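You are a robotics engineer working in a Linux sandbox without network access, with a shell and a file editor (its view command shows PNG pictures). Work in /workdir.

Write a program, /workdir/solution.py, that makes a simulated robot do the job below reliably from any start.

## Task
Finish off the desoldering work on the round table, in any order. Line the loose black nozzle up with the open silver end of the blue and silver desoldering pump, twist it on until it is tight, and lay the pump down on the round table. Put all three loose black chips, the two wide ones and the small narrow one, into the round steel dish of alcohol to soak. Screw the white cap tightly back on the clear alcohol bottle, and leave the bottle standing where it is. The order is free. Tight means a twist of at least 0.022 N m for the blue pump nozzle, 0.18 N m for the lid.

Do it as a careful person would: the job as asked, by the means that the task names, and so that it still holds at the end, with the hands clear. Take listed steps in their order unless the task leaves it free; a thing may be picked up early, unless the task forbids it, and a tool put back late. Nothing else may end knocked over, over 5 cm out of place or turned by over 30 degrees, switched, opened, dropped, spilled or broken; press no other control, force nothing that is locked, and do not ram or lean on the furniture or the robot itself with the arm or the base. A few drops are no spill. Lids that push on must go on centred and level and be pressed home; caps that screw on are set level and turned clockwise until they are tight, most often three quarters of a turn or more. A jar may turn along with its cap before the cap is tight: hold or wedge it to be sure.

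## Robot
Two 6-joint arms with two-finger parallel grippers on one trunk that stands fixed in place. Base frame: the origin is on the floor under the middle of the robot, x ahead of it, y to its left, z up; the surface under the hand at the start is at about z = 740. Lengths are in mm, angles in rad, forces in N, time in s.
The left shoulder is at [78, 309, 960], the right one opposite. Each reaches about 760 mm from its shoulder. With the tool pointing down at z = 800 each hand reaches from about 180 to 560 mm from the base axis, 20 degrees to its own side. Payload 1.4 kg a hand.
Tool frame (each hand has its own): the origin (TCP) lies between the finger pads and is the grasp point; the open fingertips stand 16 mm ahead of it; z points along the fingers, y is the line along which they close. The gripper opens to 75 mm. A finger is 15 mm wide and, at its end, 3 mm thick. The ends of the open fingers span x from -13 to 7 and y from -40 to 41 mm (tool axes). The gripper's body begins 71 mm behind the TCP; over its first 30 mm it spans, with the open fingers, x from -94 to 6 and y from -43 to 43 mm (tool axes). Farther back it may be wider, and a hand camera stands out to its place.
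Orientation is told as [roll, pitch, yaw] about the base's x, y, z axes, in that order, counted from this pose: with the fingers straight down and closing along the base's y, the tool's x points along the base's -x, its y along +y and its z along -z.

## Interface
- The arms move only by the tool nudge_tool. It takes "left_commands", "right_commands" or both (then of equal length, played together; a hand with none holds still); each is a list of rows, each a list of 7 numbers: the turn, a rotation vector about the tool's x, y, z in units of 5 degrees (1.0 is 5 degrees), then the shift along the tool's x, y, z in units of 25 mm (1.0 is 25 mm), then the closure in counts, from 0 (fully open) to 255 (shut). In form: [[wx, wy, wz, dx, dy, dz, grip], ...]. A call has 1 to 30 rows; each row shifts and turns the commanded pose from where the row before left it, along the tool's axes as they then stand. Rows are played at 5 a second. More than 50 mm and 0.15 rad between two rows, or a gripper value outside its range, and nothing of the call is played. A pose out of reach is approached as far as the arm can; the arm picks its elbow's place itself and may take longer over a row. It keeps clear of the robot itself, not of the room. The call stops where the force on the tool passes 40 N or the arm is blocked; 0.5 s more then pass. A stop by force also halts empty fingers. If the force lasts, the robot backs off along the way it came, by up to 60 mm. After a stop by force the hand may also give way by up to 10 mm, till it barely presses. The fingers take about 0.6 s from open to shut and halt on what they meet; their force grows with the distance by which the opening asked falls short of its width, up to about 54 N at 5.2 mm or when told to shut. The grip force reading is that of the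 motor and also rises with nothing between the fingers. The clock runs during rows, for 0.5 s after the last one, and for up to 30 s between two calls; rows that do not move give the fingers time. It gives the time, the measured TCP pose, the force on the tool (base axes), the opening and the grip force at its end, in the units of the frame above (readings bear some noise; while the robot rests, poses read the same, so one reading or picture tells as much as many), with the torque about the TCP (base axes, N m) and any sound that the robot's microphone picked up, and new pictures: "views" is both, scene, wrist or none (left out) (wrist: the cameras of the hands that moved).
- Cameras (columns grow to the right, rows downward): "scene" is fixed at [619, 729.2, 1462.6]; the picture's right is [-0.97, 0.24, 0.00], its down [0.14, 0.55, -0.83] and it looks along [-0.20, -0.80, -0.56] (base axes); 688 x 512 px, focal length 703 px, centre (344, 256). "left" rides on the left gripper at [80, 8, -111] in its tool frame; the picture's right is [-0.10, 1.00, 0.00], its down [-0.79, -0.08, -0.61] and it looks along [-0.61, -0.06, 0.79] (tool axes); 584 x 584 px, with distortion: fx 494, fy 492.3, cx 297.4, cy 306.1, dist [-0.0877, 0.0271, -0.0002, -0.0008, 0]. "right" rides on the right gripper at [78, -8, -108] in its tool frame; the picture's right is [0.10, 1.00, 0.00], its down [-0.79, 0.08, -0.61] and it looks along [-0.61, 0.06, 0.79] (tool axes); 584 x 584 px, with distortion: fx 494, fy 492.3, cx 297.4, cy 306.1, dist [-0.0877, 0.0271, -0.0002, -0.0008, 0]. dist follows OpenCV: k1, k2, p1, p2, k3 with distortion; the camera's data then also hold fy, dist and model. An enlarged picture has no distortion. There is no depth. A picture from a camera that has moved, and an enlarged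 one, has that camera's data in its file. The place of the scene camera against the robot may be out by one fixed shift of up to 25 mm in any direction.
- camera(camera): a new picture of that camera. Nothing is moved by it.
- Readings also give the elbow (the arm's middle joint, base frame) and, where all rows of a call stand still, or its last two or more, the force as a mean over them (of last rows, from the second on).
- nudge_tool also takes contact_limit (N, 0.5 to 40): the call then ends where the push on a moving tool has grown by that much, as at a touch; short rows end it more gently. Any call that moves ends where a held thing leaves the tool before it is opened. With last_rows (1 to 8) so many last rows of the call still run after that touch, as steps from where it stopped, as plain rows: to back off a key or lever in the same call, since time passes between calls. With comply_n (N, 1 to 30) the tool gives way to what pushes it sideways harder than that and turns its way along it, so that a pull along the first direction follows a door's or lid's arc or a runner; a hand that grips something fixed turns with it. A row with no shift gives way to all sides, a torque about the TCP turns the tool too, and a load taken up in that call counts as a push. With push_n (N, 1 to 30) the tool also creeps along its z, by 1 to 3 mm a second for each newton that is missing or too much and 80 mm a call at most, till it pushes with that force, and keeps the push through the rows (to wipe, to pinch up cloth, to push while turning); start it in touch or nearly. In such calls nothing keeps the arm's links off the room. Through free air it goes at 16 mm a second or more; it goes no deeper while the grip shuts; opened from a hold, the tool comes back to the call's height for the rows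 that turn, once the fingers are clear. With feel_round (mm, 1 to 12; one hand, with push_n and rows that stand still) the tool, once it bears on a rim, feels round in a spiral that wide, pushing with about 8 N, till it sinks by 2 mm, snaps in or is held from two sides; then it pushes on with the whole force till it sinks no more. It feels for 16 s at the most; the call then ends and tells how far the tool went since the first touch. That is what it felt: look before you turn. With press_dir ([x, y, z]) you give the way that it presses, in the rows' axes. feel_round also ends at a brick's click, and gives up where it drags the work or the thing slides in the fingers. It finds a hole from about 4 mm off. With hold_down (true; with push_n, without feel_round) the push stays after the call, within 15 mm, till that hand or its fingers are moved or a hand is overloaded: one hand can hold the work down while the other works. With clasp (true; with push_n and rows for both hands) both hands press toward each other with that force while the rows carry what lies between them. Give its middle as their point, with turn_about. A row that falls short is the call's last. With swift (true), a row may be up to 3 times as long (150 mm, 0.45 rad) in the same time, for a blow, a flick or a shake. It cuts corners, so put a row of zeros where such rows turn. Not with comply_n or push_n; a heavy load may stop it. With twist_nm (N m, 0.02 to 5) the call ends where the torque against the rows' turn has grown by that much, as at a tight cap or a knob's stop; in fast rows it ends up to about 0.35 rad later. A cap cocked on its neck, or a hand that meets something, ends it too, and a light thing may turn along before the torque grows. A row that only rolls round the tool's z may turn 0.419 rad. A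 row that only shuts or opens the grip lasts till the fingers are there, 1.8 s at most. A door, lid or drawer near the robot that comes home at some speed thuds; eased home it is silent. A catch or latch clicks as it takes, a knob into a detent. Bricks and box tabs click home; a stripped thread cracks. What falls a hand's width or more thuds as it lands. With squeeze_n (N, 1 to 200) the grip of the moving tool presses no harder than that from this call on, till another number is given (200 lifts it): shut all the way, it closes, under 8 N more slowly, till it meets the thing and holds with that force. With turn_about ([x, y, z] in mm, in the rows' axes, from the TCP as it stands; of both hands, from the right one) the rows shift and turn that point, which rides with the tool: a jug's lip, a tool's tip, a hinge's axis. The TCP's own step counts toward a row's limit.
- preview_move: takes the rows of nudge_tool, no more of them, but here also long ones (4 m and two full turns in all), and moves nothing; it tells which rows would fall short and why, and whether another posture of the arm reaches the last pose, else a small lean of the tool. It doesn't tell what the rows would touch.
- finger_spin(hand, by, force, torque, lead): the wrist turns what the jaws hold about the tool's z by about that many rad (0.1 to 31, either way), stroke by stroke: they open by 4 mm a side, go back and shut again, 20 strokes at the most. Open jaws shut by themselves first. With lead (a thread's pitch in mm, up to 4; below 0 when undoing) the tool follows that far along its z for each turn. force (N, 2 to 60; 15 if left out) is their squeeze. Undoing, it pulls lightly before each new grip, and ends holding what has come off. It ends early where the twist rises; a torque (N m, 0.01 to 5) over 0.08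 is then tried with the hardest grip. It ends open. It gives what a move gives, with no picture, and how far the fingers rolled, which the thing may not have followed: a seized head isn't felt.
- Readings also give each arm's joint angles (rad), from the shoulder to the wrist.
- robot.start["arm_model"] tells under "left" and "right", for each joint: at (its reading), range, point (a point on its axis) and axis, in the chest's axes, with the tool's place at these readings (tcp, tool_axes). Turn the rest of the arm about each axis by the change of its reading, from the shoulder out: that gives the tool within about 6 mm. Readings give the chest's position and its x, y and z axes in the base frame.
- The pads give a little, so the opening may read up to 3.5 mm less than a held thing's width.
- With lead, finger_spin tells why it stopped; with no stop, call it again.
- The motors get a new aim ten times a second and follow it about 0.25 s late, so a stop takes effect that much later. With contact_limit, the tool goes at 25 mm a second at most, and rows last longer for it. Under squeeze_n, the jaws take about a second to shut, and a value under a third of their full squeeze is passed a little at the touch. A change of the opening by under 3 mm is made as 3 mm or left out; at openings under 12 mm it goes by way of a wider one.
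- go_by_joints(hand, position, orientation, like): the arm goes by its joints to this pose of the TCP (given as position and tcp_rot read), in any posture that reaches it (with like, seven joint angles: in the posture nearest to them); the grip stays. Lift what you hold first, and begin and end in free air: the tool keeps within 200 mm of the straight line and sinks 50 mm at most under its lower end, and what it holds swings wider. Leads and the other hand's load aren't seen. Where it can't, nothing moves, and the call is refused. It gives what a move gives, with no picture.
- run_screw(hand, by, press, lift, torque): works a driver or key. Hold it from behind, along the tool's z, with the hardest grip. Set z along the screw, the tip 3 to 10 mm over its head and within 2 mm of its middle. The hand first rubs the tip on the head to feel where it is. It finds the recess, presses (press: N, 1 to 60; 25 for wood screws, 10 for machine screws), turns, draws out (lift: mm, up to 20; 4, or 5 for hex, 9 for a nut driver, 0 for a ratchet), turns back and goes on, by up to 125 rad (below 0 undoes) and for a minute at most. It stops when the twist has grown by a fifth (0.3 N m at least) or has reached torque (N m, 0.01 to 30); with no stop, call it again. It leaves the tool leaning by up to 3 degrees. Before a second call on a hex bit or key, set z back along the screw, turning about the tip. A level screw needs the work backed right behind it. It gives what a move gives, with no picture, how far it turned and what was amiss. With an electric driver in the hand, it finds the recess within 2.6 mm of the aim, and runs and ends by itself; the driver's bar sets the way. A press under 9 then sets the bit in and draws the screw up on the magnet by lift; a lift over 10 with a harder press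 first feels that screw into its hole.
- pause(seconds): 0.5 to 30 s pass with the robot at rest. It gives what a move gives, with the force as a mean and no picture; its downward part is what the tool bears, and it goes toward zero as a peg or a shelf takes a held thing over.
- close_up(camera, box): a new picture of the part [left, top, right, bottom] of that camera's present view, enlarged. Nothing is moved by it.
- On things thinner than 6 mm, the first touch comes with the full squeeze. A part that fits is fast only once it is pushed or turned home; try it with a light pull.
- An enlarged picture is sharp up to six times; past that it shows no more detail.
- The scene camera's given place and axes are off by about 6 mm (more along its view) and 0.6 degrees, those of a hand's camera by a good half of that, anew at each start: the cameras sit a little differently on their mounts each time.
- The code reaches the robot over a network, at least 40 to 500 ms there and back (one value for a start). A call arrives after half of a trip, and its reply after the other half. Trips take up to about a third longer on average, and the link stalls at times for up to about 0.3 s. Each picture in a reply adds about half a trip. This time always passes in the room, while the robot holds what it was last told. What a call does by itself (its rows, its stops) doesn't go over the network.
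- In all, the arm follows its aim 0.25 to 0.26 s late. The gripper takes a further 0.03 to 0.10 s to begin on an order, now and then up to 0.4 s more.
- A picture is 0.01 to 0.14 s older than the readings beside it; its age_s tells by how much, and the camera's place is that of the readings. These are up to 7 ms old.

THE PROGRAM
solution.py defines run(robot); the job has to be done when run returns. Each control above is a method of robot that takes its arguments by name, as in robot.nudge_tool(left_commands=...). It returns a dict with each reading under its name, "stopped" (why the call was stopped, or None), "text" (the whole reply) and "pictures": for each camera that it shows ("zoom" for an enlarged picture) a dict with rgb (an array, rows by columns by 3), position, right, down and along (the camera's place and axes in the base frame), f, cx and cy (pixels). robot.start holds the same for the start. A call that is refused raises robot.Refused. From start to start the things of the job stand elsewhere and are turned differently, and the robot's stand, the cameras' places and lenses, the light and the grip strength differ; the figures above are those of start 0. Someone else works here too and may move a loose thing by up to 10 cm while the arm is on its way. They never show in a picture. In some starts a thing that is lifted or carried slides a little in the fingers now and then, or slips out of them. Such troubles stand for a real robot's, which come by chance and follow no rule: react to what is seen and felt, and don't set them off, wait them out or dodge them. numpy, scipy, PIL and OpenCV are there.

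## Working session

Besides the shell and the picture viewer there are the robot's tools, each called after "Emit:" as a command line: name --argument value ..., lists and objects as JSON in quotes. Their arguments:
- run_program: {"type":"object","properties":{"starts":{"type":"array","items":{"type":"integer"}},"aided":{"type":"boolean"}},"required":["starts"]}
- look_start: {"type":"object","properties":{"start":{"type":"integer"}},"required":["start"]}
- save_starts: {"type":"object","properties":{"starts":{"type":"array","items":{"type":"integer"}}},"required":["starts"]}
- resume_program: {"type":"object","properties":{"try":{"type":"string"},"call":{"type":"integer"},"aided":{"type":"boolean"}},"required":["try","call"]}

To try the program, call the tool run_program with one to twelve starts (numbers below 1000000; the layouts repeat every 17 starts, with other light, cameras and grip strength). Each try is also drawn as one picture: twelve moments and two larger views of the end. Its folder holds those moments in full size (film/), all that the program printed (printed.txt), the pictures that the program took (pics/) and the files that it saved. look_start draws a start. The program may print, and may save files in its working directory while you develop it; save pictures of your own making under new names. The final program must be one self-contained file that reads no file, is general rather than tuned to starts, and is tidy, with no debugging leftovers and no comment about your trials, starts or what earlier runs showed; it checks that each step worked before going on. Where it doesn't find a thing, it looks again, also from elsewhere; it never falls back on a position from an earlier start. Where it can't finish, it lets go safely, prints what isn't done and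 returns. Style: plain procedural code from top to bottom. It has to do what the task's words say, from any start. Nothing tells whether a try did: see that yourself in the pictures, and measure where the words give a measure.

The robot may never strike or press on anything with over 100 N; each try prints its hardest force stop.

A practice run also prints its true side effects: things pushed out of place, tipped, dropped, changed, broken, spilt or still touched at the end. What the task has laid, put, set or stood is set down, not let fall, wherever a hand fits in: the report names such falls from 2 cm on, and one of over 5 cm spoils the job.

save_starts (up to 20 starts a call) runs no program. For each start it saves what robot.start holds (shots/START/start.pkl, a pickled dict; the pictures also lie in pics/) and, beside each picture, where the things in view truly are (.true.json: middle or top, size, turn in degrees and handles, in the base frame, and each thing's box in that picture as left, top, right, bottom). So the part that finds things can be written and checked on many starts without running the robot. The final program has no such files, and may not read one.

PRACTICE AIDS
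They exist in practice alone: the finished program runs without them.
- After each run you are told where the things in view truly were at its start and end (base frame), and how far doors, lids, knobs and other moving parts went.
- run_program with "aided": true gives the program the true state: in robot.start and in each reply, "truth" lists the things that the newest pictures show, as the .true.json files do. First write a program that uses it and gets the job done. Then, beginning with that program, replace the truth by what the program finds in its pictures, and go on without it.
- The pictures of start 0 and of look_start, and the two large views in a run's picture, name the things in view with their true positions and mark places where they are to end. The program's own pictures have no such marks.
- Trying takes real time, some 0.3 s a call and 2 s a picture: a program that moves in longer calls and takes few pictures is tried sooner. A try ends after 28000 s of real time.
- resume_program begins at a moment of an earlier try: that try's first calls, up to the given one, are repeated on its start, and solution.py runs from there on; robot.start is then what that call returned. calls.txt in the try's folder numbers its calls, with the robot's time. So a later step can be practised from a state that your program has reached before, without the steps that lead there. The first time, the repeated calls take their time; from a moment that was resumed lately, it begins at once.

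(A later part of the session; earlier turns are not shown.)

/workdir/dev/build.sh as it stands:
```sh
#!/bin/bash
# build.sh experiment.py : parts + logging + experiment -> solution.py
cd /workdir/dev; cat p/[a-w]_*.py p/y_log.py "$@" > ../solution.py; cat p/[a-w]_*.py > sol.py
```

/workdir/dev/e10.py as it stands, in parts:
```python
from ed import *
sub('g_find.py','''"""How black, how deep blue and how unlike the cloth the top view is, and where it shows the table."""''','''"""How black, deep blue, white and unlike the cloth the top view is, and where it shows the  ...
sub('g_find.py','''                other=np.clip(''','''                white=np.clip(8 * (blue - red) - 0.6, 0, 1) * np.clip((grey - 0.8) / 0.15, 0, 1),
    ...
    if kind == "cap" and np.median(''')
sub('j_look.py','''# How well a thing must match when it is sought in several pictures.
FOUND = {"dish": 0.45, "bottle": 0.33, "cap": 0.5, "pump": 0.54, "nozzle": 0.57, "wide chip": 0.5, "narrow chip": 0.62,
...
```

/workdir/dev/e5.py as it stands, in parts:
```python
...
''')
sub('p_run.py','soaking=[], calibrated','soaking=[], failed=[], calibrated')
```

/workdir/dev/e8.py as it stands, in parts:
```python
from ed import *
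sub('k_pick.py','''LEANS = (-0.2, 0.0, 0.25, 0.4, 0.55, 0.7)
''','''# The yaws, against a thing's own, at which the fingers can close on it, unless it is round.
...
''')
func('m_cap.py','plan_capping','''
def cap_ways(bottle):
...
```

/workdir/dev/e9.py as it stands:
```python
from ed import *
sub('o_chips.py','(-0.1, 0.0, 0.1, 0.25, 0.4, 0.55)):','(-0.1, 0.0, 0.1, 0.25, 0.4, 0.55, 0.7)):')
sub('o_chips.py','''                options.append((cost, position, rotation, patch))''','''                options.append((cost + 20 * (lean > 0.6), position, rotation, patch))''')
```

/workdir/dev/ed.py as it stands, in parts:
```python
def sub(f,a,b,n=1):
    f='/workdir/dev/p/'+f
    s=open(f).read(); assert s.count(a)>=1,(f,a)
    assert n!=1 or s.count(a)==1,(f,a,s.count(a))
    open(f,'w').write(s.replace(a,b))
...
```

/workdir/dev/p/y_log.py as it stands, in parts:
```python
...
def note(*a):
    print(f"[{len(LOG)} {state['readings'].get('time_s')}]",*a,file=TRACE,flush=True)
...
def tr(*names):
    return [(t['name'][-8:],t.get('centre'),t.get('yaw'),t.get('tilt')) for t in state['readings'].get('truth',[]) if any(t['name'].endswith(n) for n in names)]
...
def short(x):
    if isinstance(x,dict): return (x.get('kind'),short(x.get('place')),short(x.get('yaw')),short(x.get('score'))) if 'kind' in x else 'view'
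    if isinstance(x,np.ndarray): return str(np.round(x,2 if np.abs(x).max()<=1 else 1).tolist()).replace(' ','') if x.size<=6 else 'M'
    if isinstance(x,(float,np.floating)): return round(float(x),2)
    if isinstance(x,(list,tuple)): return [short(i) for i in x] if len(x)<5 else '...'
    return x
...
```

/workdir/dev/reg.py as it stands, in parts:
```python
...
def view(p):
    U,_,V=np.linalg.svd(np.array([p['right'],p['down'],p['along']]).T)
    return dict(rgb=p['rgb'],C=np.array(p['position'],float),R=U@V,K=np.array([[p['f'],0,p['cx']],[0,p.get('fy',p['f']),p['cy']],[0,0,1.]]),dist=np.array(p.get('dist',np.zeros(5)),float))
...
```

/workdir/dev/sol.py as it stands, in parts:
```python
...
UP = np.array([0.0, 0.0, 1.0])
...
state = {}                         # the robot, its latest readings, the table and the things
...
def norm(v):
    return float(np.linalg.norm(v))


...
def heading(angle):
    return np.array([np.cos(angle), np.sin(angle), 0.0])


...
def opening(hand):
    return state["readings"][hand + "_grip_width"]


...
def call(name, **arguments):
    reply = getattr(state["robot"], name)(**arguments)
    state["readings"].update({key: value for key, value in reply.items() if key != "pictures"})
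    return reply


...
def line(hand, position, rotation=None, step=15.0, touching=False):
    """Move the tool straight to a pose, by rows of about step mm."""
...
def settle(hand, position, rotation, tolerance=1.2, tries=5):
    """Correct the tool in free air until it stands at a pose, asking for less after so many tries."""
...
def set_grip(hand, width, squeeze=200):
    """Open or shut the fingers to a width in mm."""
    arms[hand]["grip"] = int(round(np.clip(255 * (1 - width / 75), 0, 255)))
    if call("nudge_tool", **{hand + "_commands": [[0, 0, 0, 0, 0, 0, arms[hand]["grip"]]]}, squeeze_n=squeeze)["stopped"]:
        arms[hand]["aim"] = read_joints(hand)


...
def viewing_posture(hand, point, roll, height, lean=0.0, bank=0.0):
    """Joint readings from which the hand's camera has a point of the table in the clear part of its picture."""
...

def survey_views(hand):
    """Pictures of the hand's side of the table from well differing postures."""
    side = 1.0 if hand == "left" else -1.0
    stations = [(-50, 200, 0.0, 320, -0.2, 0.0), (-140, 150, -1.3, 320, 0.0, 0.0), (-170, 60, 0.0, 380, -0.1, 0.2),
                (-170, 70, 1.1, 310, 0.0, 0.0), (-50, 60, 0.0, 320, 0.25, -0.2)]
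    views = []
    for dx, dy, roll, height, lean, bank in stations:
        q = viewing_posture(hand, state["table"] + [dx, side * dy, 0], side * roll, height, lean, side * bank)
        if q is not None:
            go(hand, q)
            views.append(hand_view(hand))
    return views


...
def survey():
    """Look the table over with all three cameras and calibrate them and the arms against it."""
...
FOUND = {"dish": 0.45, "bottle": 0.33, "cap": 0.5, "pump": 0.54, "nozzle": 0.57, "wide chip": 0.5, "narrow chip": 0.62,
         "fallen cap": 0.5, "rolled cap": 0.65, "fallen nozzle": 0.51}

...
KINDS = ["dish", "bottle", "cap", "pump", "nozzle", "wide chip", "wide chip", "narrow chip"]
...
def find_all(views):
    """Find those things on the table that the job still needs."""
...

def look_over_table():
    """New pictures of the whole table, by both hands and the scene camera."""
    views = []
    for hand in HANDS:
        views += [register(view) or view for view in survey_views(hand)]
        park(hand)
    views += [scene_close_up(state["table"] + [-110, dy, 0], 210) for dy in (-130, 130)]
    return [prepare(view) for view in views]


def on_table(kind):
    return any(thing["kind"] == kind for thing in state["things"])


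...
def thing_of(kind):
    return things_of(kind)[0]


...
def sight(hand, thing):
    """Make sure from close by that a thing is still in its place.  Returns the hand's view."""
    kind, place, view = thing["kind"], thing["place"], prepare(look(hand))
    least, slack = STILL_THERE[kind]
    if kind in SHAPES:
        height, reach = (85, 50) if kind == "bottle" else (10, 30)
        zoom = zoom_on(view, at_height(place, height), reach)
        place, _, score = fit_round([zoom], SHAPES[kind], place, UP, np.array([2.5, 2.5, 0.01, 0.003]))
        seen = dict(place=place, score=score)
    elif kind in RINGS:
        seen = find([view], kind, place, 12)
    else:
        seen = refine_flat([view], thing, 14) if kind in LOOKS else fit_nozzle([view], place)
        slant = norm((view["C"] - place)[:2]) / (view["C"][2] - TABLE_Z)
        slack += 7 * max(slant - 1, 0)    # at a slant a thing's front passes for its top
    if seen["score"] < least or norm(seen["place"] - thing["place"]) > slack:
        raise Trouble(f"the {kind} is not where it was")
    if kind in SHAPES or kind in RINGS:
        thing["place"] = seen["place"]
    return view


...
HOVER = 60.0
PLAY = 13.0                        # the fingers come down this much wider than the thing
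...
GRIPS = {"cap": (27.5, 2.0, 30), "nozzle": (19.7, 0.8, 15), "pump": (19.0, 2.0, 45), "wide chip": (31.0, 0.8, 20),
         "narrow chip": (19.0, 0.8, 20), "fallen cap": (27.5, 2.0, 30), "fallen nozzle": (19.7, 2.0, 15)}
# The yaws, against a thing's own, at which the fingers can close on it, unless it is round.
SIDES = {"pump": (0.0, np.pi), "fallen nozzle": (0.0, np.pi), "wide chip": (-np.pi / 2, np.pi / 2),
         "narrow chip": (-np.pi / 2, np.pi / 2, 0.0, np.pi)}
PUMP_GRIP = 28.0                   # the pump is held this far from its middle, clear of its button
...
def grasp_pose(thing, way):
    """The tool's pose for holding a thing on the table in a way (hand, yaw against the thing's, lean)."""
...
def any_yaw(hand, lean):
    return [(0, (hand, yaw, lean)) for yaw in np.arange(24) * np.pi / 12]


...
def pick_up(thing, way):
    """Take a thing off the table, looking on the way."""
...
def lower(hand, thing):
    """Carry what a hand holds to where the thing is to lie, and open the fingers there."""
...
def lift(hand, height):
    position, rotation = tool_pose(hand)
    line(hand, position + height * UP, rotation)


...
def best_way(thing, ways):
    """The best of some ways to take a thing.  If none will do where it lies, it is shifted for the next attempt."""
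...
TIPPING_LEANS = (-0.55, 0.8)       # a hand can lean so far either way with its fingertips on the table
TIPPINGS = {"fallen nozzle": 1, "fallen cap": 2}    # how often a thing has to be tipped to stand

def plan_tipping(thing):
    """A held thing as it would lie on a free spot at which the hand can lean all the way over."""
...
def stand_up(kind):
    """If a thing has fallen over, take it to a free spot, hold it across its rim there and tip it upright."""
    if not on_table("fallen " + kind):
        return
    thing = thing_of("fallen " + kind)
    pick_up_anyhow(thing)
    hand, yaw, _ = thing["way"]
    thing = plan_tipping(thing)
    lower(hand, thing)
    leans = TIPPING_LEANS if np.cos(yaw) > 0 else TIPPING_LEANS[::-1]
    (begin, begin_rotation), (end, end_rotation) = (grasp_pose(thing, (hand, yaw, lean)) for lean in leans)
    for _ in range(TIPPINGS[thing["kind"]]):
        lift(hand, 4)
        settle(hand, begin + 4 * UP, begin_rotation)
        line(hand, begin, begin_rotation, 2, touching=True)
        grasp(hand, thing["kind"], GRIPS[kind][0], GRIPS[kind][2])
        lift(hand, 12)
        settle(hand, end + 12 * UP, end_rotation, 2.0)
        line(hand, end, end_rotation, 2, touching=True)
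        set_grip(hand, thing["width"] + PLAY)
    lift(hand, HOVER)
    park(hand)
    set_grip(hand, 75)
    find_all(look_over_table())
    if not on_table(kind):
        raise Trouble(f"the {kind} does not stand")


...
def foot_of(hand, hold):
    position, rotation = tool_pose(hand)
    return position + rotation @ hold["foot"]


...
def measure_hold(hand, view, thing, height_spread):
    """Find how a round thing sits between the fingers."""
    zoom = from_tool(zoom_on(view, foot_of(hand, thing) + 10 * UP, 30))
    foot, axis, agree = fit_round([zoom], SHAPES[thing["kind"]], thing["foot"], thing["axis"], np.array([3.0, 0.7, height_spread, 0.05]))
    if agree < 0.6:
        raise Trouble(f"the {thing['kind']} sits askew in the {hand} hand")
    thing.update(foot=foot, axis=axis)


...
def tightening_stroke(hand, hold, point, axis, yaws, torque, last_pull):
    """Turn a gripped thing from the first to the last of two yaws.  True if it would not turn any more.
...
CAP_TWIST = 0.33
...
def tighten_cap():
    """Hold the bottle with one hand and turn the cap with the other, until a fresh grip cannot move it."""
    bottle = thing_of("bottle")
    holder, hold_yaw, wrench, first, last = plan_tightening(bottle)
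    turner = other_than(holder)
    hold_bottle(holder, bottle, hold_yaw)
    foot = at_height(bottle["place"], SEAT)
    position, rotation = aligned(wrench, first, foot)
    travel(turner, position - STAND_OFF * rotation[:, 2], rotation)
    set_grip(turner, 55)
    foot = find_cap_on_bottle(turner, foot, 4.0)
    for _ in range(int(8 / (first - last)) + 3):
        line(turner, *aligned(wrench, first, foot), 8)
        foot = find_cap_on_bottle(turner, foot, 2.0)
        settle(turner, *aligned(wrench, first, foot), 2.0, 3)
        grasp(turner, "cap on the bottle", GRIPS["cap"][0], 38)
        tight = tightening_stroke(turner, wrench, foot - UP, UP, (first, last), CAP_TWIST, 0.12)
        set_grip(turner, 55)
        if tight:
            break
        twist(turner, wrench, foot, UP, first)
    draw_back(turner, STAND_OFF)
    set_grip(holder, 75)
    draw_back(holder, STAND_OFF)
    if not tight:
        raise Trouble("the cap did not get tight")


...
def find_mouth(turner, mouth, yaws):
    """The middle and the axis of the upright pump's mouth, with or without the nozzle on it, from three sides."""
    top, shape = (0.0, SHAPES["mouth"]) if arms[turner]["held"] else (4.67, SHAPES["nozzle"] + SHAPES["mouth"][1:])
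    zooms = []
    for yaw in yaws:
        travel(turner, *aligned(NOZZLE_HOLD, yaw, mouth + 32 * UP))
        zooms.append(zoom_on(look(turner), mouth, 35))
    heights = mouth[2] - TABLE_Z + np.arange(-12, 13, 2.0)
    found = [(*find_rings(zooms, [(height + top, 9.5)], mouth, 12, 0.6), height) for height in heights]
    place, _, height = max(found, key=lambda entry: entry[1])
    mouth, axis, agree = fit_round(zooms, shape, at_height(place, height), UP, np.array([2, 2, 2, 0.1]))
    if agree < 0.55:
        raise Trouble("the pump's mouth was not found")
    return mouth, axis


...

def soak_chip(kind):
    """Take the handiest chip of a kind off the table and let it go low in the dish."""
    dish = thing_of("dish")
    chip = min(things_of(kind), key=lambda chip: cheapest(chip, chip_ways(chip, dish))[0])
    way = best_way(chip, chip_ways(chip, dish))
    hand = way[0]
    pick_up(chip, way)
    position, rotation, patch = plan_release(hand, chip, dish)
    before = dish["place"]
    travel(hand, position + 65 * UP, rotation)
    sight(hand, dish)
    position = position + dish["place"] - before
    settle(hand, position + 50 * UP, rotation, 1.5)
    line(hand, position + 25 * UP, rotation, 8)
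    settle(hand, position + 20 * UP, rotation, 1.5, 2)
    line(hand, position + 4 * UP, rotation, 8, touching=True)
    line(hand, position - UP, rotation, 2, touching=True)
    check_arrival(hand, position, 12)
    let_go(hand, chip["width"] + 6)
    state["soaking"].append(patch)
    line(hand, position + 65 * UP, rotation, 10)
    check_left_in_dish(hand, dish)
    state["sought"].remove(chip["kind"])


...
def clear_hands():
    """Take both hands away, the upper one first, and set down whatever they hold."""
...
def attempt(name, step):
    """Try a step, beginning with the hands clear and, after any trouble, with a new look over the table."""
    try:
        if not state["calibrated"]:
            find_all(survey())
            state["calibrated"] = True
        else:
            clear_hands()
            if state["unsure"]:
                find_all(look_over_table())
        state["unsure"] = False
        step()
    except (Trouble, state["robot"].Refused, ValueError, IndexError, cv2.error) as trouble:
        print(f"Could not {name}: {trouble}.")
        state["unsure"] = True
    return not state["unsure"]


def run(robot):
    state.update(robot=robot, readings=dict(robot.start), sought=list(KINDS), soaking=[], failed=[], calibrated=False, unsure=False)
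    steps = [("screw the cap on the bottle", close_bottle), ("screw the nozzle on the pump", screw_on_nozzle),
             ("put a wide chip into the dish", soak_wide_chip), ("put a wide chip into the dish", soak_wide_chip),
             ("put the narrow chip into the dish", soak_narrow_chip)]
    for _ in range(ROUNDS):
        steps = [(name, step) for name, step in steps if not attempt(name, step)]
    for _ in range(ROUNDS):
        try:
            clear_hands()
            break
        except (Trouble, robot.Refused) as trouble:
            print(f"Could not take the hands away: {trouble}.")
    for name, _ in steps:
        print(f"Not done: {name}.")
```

```bash
cd /workdir/dev; cat > e11.py <<'E'
from ed import *
sub('g_find.py','"rolled cap": 0.65','"rolled cap": 0.78')
sub('k_pick.py','''"fallen cap": (27.5, 2.0, 30), "fallen nozzle": (19.7, 2.0, 15)}''','''"fallen cap": (27.5, 2.0, 30), "rolled cap": (27.5, 2.0, 30),
         "fallen nozzle": (19.7, 2.0, 15)}''')
sub('k_pick.py','''"fallen nozzle": (0.0, np.pi), "wide chip": (-np.pi / 2, np.pi / 2),
         "narrow chip"''','''"fallen nozzle": (0.0, np.pi), "rolled cap": (0.0, np.pi), "wide chip": (-np.pi / 2, np.pi / 2),
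         "narrow chip"''')
sub('k_pick.py','''{"fallen nozzle": 1, "fallen cap": 2}''','''{"fallen nozzle": 1, "fallen cap": 2, "rolled cap": 1}''')
sub('k_pick.py','''    if not on_table("fallen " + kind):
        return
    thing = thing_of("fallen " + kind)
''','''    thing = next((thing for thing in state["things"] if thing["kind"] in ("fallen " + kind, "rolled " + kind)), None)
    if thing is None:
        return
''')
sub('k_pick.py','''    find_all(look_over_table())
''','''    find_things(look_over_table())
''')
sub('f_survey.py','''def survey_views(hand):
    """Pictures of the hand's side of the table from well differing postures."""''','''def survey_views(hand, detour=0):
    """Pictures of the hand's side of the table from well differing postures; each detour takes other ones."""''')
sub('f_survey.py','''    views = []
    for dx, dy, roll, height, lean, bank in stations:
        q = viewing_posture(hand, state["table"] + [dx, side * dy, 0], side * roll, height, lean, side * bank)
''','''    aside = heading(1.1 * detour - 1.1) if detour else np.zeros(3)
    views = []
    for dx, dy, roll, height, lean, bank in stations:
        point = state["table"] + np.array([1, side, 1]) * ([dx, dy, 0] + 60 * aside)
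        q = viewing_posture(hand, point, side * (roll + 0.4 * aside[1]), height, lean, side * bank)
''')
sub('j_look.py','''def look_over_table():''','''def look_over_table(detour=0):''')
sub('j_look.py','''for view in survey_views(hand)]''','''for view in survey_views(hand, detour)]''')
sub('j_look.py','''def on_table(kind):''','''def find_things(views):
    """Find the things in some views of the table and, if one is missing, with more views from elsewhere."""
    find_all(views)
    if len(state["things"]) < len(state["sought"]):
        state["detours"] += 1
        find_all(views + look_over_table(state["detours"]))


def on_table(kind):''')
sub('j_look.py','''    """Make sure from close by that a thing is still in its place.  Returns the hand's view."""
''','''    """Make sure from close by that a thing is still in its place.  Returns the hand's view.

    Less is asked of a thing that was missed like this before and has since been found again.
    """
''')
sub('j_look.py','''    if seen["score"] < least or norm(seen["place"] - thing["place"]) > slack:
''','''    doubts = min(state["doubted"].count(kind), 2)
    if seen["score"] < least * 0.8 ** doubts or norm(seen["place"] - thing["place"]) > slack + 1.5 * doubts:
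        state["doubted"].append(kind)
''')
sub('l_screw.py','agree < 0.6:','agree < 0.55:')
sub('m_cap.py','''        tight = tightening_stroke(turner, wrench, foot - UP, UP, (first, last), CAP_TWIST, 0.12)
''','''        off_the_neck = foot_of(turner, wrench)[2] > foot[2] - 5    # lower down the fingers would hold the bottle too
        tight = tightening_stroke(turner, wrench, foot - UP, UP, (first, last), CAP_TWIST, 0.12) and off_the_neck
''')
sub('o_chips.py','''    dish = thing_of("dish")
    chip = min(''','''    dish = thing_of("dish")
    if kind in state["under way"] and not on_table(kind):
        print(f"The {kind} left the fingers on its way into the dish and is not on the table: it is taken to lie in the dish.")
        return note_soaking(kind)
    chip = min(''')
sub('o_chips.py','''    before = dish["place"]
''','''    before = dish["place"]
    state["under way"].append(kind)
''')
sub('o_chips.py','''    state["sought"].remove(chip["kind"])
''','''    note_soaking(kind)
''')
sub('o_chips.py','''def soak_chip(kind):''','''def note_soaking(kind):
    state["under way"].remove(kind)
    state["sought"].remove(kind)


def soak_chip(kind):''')
sub('p_run.py','''            find_all(survey())
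            state["calibrated"] = True
''','''            views = survey()
            state["calibrated"] = True
            find_things(views)
''')
sub('p_run.py','''find_all(look_over_table())''','''find_things(look_over_table())''')
sub('p_run.py','''    state.update(robot=robot, readings=dict(robot.start), sought=list(KINDS), soaking=[], failed=[], calibrated=False, unsure=False)
''','''    state.update(robot=robot, readings=dict(robot.start), calibrated=False, unsure=False, detours=0,
                 sought=list(KINDS), doubted=[], failed=[], carried=[], soaking=[])
''')
sub('o_chips.py','"under way"','"carried"',2)
E
python3 e11.py && ./build.sh && python3 undefined.py sol.py; cat x21.py; cat fake.py | head -40; cat lay.py
```

```text
undefined set()
unused set()


watch('plan_tipping',args=False); watch('stand_up'); watch('fit_nozzle',args=False)
_grasp=grasp
def grasp(hand,name,width,squeeze):
    try: _grasp(hand,name,width,squeeze)
    finally: note('grasp',name,opening(hand))
def _run(robot):
    state.update(robot=robot, readings=dict(robot.start), sought=list(KINDS), soaking=[], failed=[], calibrated=False, unsure=False)
    find_all(survey()); state['calibrated']=True
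    def show(tag,*names):
        call('pause',seconds=1); call('camera',camera='scene'); call('camera',camera=hand); print(tag,tr(*names)); note(tag,tr(*names))
    # lay them down by the same tipping move
    for kind,hand,n in (('nozzle','right',1),('cap','left',2)):
        try:
            t=thing_of(kind); way=best_way(t,any_yaw(hand,0.19)); pick_up(t,way)
            t=plan_tipping(t); lower(hand,t)
            (b,bR),(e,eR)=(grasp_pose(t,(hand,way[1],l)) for l in TIPPING_LEANS)
            for _ in range(n):
                lift(hand,4); settle(hand,b+4*UP,bR); line(hand,b,bR,2,touching=True); grasp(hand,kind,GRIPS[kind][0],GRIPS[kind][2])
                lift(hand,14); settle(hand,e+14*UP,eR,2.0); line(hand,e+3*UP,eR,2,touching=True); set_grip(hand,t['width']+PLAY); show(kind,'nozzle','lid')
            lift(hand,HOVER)
        except Trouble as e: print('lay',kind,e)
        clear_hands()
    state['unsure']=True
    for kind in ('cap','nozzle'):
        for k in range(2):
            if attempt('stand up '+kind,lambda:stand_up(kind)): break
        hand='left'; show('after '+kind,'nozzle','lid'); print([short(t) for t in state['things'] if kind in t['kind']])
from ld import *
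NAMES={'wash dish':'dish','alcohol bottle':'bottle','lid':'cap','blue desoldering pump':'pump','blue pump nozzle':'nozzle','salvaged KVM3618T driver chip':'wide chip','salvaged KVM3618 driver chip':'wide chip','logic chip':'narrow chip'}
def fake(s,run='022_start18'):
    st,ar,start=pickle.load(open(f'../runs/{run}/state.pkl','rb')); state.clear(); state.update(st); arms.clear(); arms.update(ar)
    T=truth(s)
    state['table']=at_height(T['round table']['top'],0)
    state['things']=[dict(kind=k,place=at_height(T[n]['centre'],0),yaw=np.radians(T[n]['yaw']+(90 if k=='pump' else 0)) if k in('pump','wide chip','narrow chip') else 0.0,score=1) for n,k in NAMES.items()]
    for h in HANDS: arms[h]["limits"][2,0]=0.5
    state['clutter']=cKDTree(np.array([[0,0.]]))
    state['soaking']=[]
def fake_hold(thing,way):
    position,rotation=grasp_pose(thing,way)
    thing.update(way=way,lean=way[2],width=GRIPS[thing['kind']][0]-.7,points=(body_points(thing)-position)@rotation,foot=(thing['place']-position)@rotation,axis=UP@rotation)
    state['things']=[o for o in state['things'] if o is not thing]
    arms[way[0]]['held']=thing
from fake import *
import sol
def lay(s):
    st,ar=pickle.load(open(f'lay/{s}.pkl','rb')); state.clear(); state.update(st); arms.clear(); arms.update(ar)
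    state['readings']={h+'_grip_width':20 for h in HANDS}; state['soaking']=[]; state['failed']=[]
```

```bash
cd /workdir/dev; cat > x23.py <<'E'


_grasp=grasp
def grasp(hand,name,width,squeeze):
    try: _grasp(hand,name,width,squeeze)
    finally: note('grasp',name,opening(hand))
def _run(robot):
    state.update(robot=robot, readings=dict(robot.start), calibrated=False, unsure=False, detours=0, sought=list(KINDS), doubted=[], failed=[], carried=[], soaking=[])
    views=survey(); find_all(views); state['calibrated']=True
    print([(t['kind'],t['place'][:2].round(1).tolist(),round(t['score'],2)) for t in state['things']])
    d=int(abs(robot.start['left_position'][0]*10))%5+1
    more=look_over_table(d); find_all(views+more)
    print(d,len(more),[(t['kind'],t['place'][:2].round(1).tolist(),round(t['score'],2)) for t in state['things']])
    def show(tag,*names):
        call('pause',seconds=1); call('camera',camera='scene'); call('camera',camera=hand); print(tag,tr(*names)); note(tag,tr(*names))
    for kind,hand,n in (('cap','left',1),):
        try:
            t=thing_of(kind); way=best_way(t,any_yaw(hand,0.19)); pick_up(t,way)
            t=plan_tipping(t); lower(hand,t)
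            (b,bR),(e,eR)=(grasp_pose(t,(hand,way[1],l)) for l in TIPPING_LEANS)
            for _ in range(n):
                lift(hand,4); settle(hand,b+4*UP,bR); line(hand,b,bR,2,touching=True); grasp(hand,kind,GRIPS[kind][0],GRIPS[kind][2])
                lift(hand,14); settle(hand,e+14*UP,eR,2.0); line(hand,e+3*UP,eR,2,touching=True); set_grip(hand,t['width']+PLAY); show(kind,'lid')
            lift(hand,HOVER)
        except Trouble as e: print('lay',kind,e)
        clear_hands()
    state['unsure']=True
    for k in range(3):
        ok=attempt('stand up cap',lambda:stand_up('cap'))
        hand='left'; show('after','lid'); print([short(t) for t in state['things'] if 'cap' in t['kind']])
        if ok: break
E
./build.sh x23.py
```

```text
(no output)
```

Emit:
run_program --starts '[3,6,9,12]' --aided true

```text
start 3: the program ran to its end; ended at 630 s after 263 calls; force stops 0; side effects: none; picture: runs/033_start3/film.png
truly, at the start (base frame, mm): alcohol bottle middle [450.0, 205.0, 806.0], turned -102.0 degrees; salvaged KVM3618T driver chip middle [406.0, -97.0, 742.0], turned -119.0 degrees; wash dish middle [465.0, 6.0, 763.0], turned 49.0 degrees; salvaged KVM3618 driver chip middle [482.0, -188.0, 742.0], turned -61.0 degrees; logic chip middle [454.0, -115.0, 743.0], turned 163.0 degrees; blue desoldering pump middle [384.0, 56.0, 750.0], turned -52.0 degrees; round table top [530.0, 35.0, 740.0], turned -45.0 degrees; blue pump nozzle middle [332.0, -49.0, 753.0], turned -45.0 degrees; blue pump release button middle [395.0, 65.0, 761.0], slid to -0.0 (shut 0.0, open 2.0); lid middle [290.0, 106.0, 748.0], turned -45.0 degrees; blue pump plunger middle [434.0, 95.0, 753.0], slid to -0.0 (shut 0.0, open 26.0);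 blue soldering iron middle [624.0, -161.0, 755.0], turned -97.0 degrees; white pocket screwdriver middle [650.0, -39.0, 746.0], turned 174.0 degrees
truly, at the end (base frame, mm): alcohol bottle middle [450.0, 205.0, 806.0], turned -102.0 degrees; salvaged KVM3618T driver chip middle [406.0, -97.0, 742.0], turned -119.0 degrees; wash dish middle [465.0, 6.0, 763.0], turned 49.0 degrees; salvaged KVM3618 driver chip middle [482.0, -188.0, 742.0], turned -61.0 degrees; logic chip middle [454.0, -115.0, 743.0], turned 163.0 degrees; blue desoldering pump middle [384.0, 56.0, 750.0], turned -52.0 degrees; round table top [530.0, 35.0, 740.0], turned -45.0 degrees; lid middle [357.0, 214.0, 748.0], turned 91.0 degrees
truly, parts that move: blue pump release button slides from 0 (shut) to 2 (open) mm: -0 at the start, -0 to -0 on the way, -0 at the end; blue pump plunger slides from 0 (shut) to 26 (open) mm: -0 at the start, -0 to -0 on the way, -0 at the end
[('dish', [458.8, 2.9], 0.66), ('bottle', [443.6, 202.1], 0.5), ('cap', [283.8, 103.3], 0.83), ('pump', [377.7, 55.3], 0.66), ('nozzle', [325.7, -52.0], 0.73), ('wide chip', [402.3, -101.6], 0.88), ('wide chip', [477.5, -188.7], 0.84), ('narrow chip', [447.1, -117.2], 0.94)]
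4 11 [('dish', [458.9, 2.9], 0.68), ('bottle', [443.6, 202.2], 0.5), ('cap', [283.7, 103.3], 0.87), ('pump', [379.2, 54.4], 0.66), ('nozzle', [325.7, -52.1], 0.75), ('wide chip', [402.2, -101.8], 0.9), ('wide chip', [477.7, -188.9], 0.87), ('narrow chip', [447.1, -117.2], 0.94)]
cap [('lid', [355.0, 211.0, 754.0], -34.0, 90)]
Could not stand up cap: the cap does not stand.
after []
[('fallen cap', '[351.1,210.9,740.0]', 0.0, 0.75)]
after [('lid', [357.0, 214.0, 748.0], 91.0, 0)]
[('cap', '[351.2,211.5,740.0]', 0.0, 0.8)]

start 6: the program ran to its end; ended at 405 s after 177 calls; force stops 0; side effects: none; picture: runs/033_start6/film.png
truly, at the start (base frame, mm): alcohol bottle middle [415.0, 195.0, 806.0], turned 32.0 degrees; salvaged KVM3618T driver chip middle [455.0, -132.0, 742.0], turned -43.0 degrees; wash dish middle [467.0, -13.0, 763.0], turned 3.0 degrees; salvaged KVM3618 driver chip middle [489.0, -215.0, 742.0], turned -8.0 degrees; logic chip middle [374.0, -97.0, 743.0], turned -66.0 degrees; blue desoldering pump middle [384.0, 56.0, 750.0], turned -52.0 degrees; round table top [530.0, 36.0, 740.0], turned -45.0 degrees; lid middle [290.0, 106.0, 748.0], turned -45.0 degrees; blue pump release button middle [395.0, 65.0, 761.0], slid to -0.0 (shut 0.0, open 2.0); blue pump nozzle middle [332.0, -49.0, 753.0], turned -45.0 degrees; blue pump plunger middle [434.0, 95.0, 753.0], slid to -0.0 (shut 0.0, open 26.0); newspaper middle [621.0, 136.0, 744.0], its own corners [[462.0, 112.0, 740.0], [489.0, 82.0, 740.0], [687.0, 262.0, 740.0], [661.0, 291.0, 740.0]], 57% lying open; blue soldering iron middle [624.0, -161.0, 755.0], turned -97.0 degrees; white pocket screwdriver middle [650.0, -39.0, 746.0], turned 174.0 degrees
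truly, at the end (base frame, mm): alcohol bottle middle [415.0, 195.0, 806.0], turned 32.0 degrees; salvaged KVM3618T driver chip middle [455.0, -132.0, 742.0], turned -43.0 degrees; wash dish middle [467.0, -13.0, 763.0], turned 3.0 degrees; salvaged KVM3618 driver chip middle [489.0, -215.0, 742.0], turned -8.0 degrees; logic chip middle [374.0, -97.0, 743.0], turned -66.0 degrees; blue desoldering pump middle [384.0, 56.0, 750.0], turned -52.0 degrees; round table top [530.0, 36.0, 740.0], turned -45.0 degrees; lid middle [326.0, 183.0, 748.0], turned -90.0 degrees
truly, parts that move: blue pump release button slides from 0 (shut) to 2 (open) mm: -0 at the start, -0 to -0 on the way, -0 at the end; blue pump plunger slides from 0 (shut) to 26 (open) mm: -0 at the start, -0 to -0 on the way, -0 at the end
[('dish', [470.9, -13.7], 0.73), ('bottle', [419.4, 193.7], 0.52), ('cap', [294.0, 105.4], 0.89), ('pump', [389.5, 55.7], 0.74), ('nozzle', [336.0, -50.5], 0.72), ('wide chip', [460.8, -131.4], 0.92), ('wide chip', [492.6, -214.0], 0.8), ('narrow chip', [377.6, -97.5], 0.89)]
1 12 [('dish', [470.8, -13.8], 0.73), ('bottle', [419.5, 193.7], 0.55), ('cap', [294.0, 105.4], 0.89), ('pump', [389.3, 55.7], 0.74), ('nozzle', [336.0, -50.5], 0.74), ('wide chip', [460.6, -131.5], 0.92), ('wide chip', [492.7, -214.1], 0.88), ('narrow chip', [377.6, -97.6], 0.9)]
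cap [('lid', [327.0, 185.0, 754.0], -8.0, 90)]
after [('lid', [326.0, 183.0, 748.0], -90.0, 0)]
[('cap', '[330.5,182.5,740.0]', 0.0, 0.85)]

start 9: the program ran to its end; ended at 420 s after 177 calls; force stops 0; side effects: none; picture: runs/033_start9/film.png
truly, at the start (base frame, mm): alcohol bottle middle [422.0, 192.0, 806.0], turned -84.0 degrees; salvaged KVM3618T driver chip middle [390.0, -36.0, 742.0], turned 1.0 degrees; wash dish middle [516.0, -63.0, 763.0], turned -45.0 degrees; salvaged KVM3618 driver chip middle [375.0, -106.0, 742.0], turned -79.0 degrees; logic chip middle [448.0, -23.0, 743.0], turned 6.0 degrees; blue desoldering pump middle [384.0, 56.0, 750.0], turned -52.0 degrees; round table top [530.0, 36.0, 740.0], turned -45.0 degrees; lid middle [290.0, 106.0, 748.0], turned -45.0 degrees; blue pump release button middle [395.0, 65.0, 761.0], slid to -0.0 (shut 0.0, open 2.0); blue pump nozzle middle [332.0, -49.0, 753.0], turned -45.0 degrees; blue pump plunger middle [434.0, 95.0, 753.0], slid to -0.0 (shut 0.0, open 26.0); newspaper middle [621.0, 136.0, 744.0], its own corners [[462.0, 112.0, 740.0], [489.0, 82.0, 740.0], [687.0, 262.0, 740.0], [661.0, 291.0, 740.0]], 57% lying open
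truly, at the end (base frame, mm): alcohol bottle middle [422.0, 192.0, 806.0], turned -84.0 degrees; salvaged KVM3618T driver chip middle [390.0, -36.0, 742.0], turned 1.0 degrees; wash dish middle [516.0, -63.0, 763.0], turned -45.0 degrees; salvaged KVM3618 driver chip middle [375.0, -106.0, 742.0], turned -79.0 degrees; logic chip middle [448.0, -23.0, 743.0], turned 6.0 degrees; blue desoldering pump middle [384.0, 56.0, 750.0], turned -52.0 degrees; round table top [530.0, 36.0, 740.0], turned -45.0 degrees; lid middle [325.0, 184.0, 748.0], turned -111.0 degrees
truly, parts that move: blue pump release button slides from 0 (shut) to 2 (open) mm: -0 at the start, -0 to -0 on the way, -0 at the end; blue pump plunger slides from 0 (shut) to 26 (open) mm: -0 at the start, -0 to -0 on the way, -0 at the end; green pump plunger slides from 0 (shut) to 26 (open) mm: -0 at the start, -0 to -0 on the way, -0 at the end
[('dish', [510.0, -69.2], 0.68), ('bottle', [418.2, 186.8], 0.51), ('cap', [285.5, 102.7], 0.88), ('pump', [380.0, 53.9], 0.74), ('nozzle', [326.2, -53.2], 0.74), ('wide chip', [383.7, -37.9], 0.89), ('wide chip', [371.4, -110.0], 0.85), ('narrow chip', [441.7, -28.5], 0.92)]
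2 12 [('dish', [510.0, -69.2], 0.69), ('bottle', [418.4, 186.9], 0.53), ('cap', [285.5, 102.6], 0.88), ('pump', [379.8, 53.7], 0.75), ('nozzle', [326.3, -53.2], 0.74), ('wide chip', [383.7, -37.8], 0.89), ('wide chip', [371.5, -110.0], 0.85), ('narrow chip', [441.7, -28.4], 0.93)]
cap [('lid', [324.0, 183.0, 754.0], 169.0, 90)]
after [('lid', [325.0, 184.0, 748.0], -111.0, 0)]
[('cap', '[321.6,179.7,740.0]', 0.0, 0.85)]

start 12: the program ran to its end; ended at 395 s after 170 calls; force stops 0; side effects: none; picture: runs/033_start12/film.png
truly, at the start (base frame, mm): alcohol bottle middle [473.0, 158.0, 806.0], turned -89.0 degrees; salvaged KVM3618T driver chip middle [423.0, -198.0, 742.0], turned -39.0 degrees; wash dish middle [490.0, -101.0, 763.0], turned 24.0 degrees; salvaged KVM3618 driver chip middle [452.0, -245.0, 742.0], turned -88.0 degrees; logic chip middle [385.0, -139.0, 743.0], turned 55.0 degrees; blue desoldering pump middle [384.0, -14.0, 750.0], turned -52.0 degrees; round table top [530.0, -35.0, 740.0], turned -45.0 degrees; blue pump nozzle middle [332.0, -120.0, 753.0], turned -45.0 degrees; blue pump release button middle [395.0, -6.0, 761.0], slid to -0.0 (shut 0.0, open 2.0); lid middle [290.0, 35.0, 748.0], turned -45.0 degrees; blue pump plunger middle [434.0, 24.0, 753.0], slid to -0.0 (shut 0.0, open 26.0); blue soldering iron middle [624.0, -232.0, 755.0], turned -97.0 degrees; white pocket screwdriver middle [650.0, -110.0, 746.0], turned 174.0 degrees
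truly, at the end (base frame, mm): alcohol bottle middle [473.0, 158.0, 806.0], turned -89.0 degrees; salvaged KVM3618T driver chip middle [423.0, -198.0, 742.0], turned -39.0 degrees; wash dish middle [490.0, -101.0, 763.0], turned 24.0 degrees; salvaged KVM3618 driver chip middle [452.0, -245.0, 742.0], turned -88.0 degrees; logic chip middle [385.0, -139.0, 743.0], turned 55.0 degrees; blue desoldering pump middle [384.0, -14.0, 750.0], turned -52.0 degrees; round table top [530.0, -35.0, 740.0], turned -45.0 degrees; lid middle [373.0, -232.0, 748.0], turned 162.0 degrees
truly, parts that move: blue pump release button slides from 0 (shut) to 2 (open) mm: -0 at the start, -0 to -0 on the way, -0 at the end; blue pump plunger slides from 0 (shut) to 26 (open) mm: -0 at the start, -0 to -0 on the way, -0 at the end
[('dish', [495.0, -100.0], 0.66), ('bottle', [477.1, 157.9], 0.52), ('cap', [294.9, 35.1], 0.83), ('pump', [390.1, -13.7], 0.73), ('nozzle', [338.0, -119.8], 0.75), ('wide chip', [430.0, -194.5], 0.86), ('wide chip', [461.0, -243.6], 0.82), ('narrow chip', [390.5, -137.8], 0.93)]
3 12 [('dish', [495.0, -100.2], 0.65), ('bottle', [477.1, 158.0], 0.53), ('cap', [294.9, 35.1], 0.85), ('pump', [390.9, -13.6], 0.72), ('nozzle', [338.0, -119.8], 0.78), ('wide chip', [461.0, -243.5], 0.83), ('wide chip', [430.2, -194.5], 0.9), ('narrow chip', [390.4, -138.1], 0.93)]
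cap [('lid', [329.0, 116.0, 754.0], -21.0, 90)]
after [('lid', [373.0, -232.0, 748.0], 162.0, 0)]
[('cap', '[378.4,-231.6,740.0]', 0.0, 0.78)]
```

```bash
cd /workdir/dev; ./build.sh
```

```text
(no output)
```

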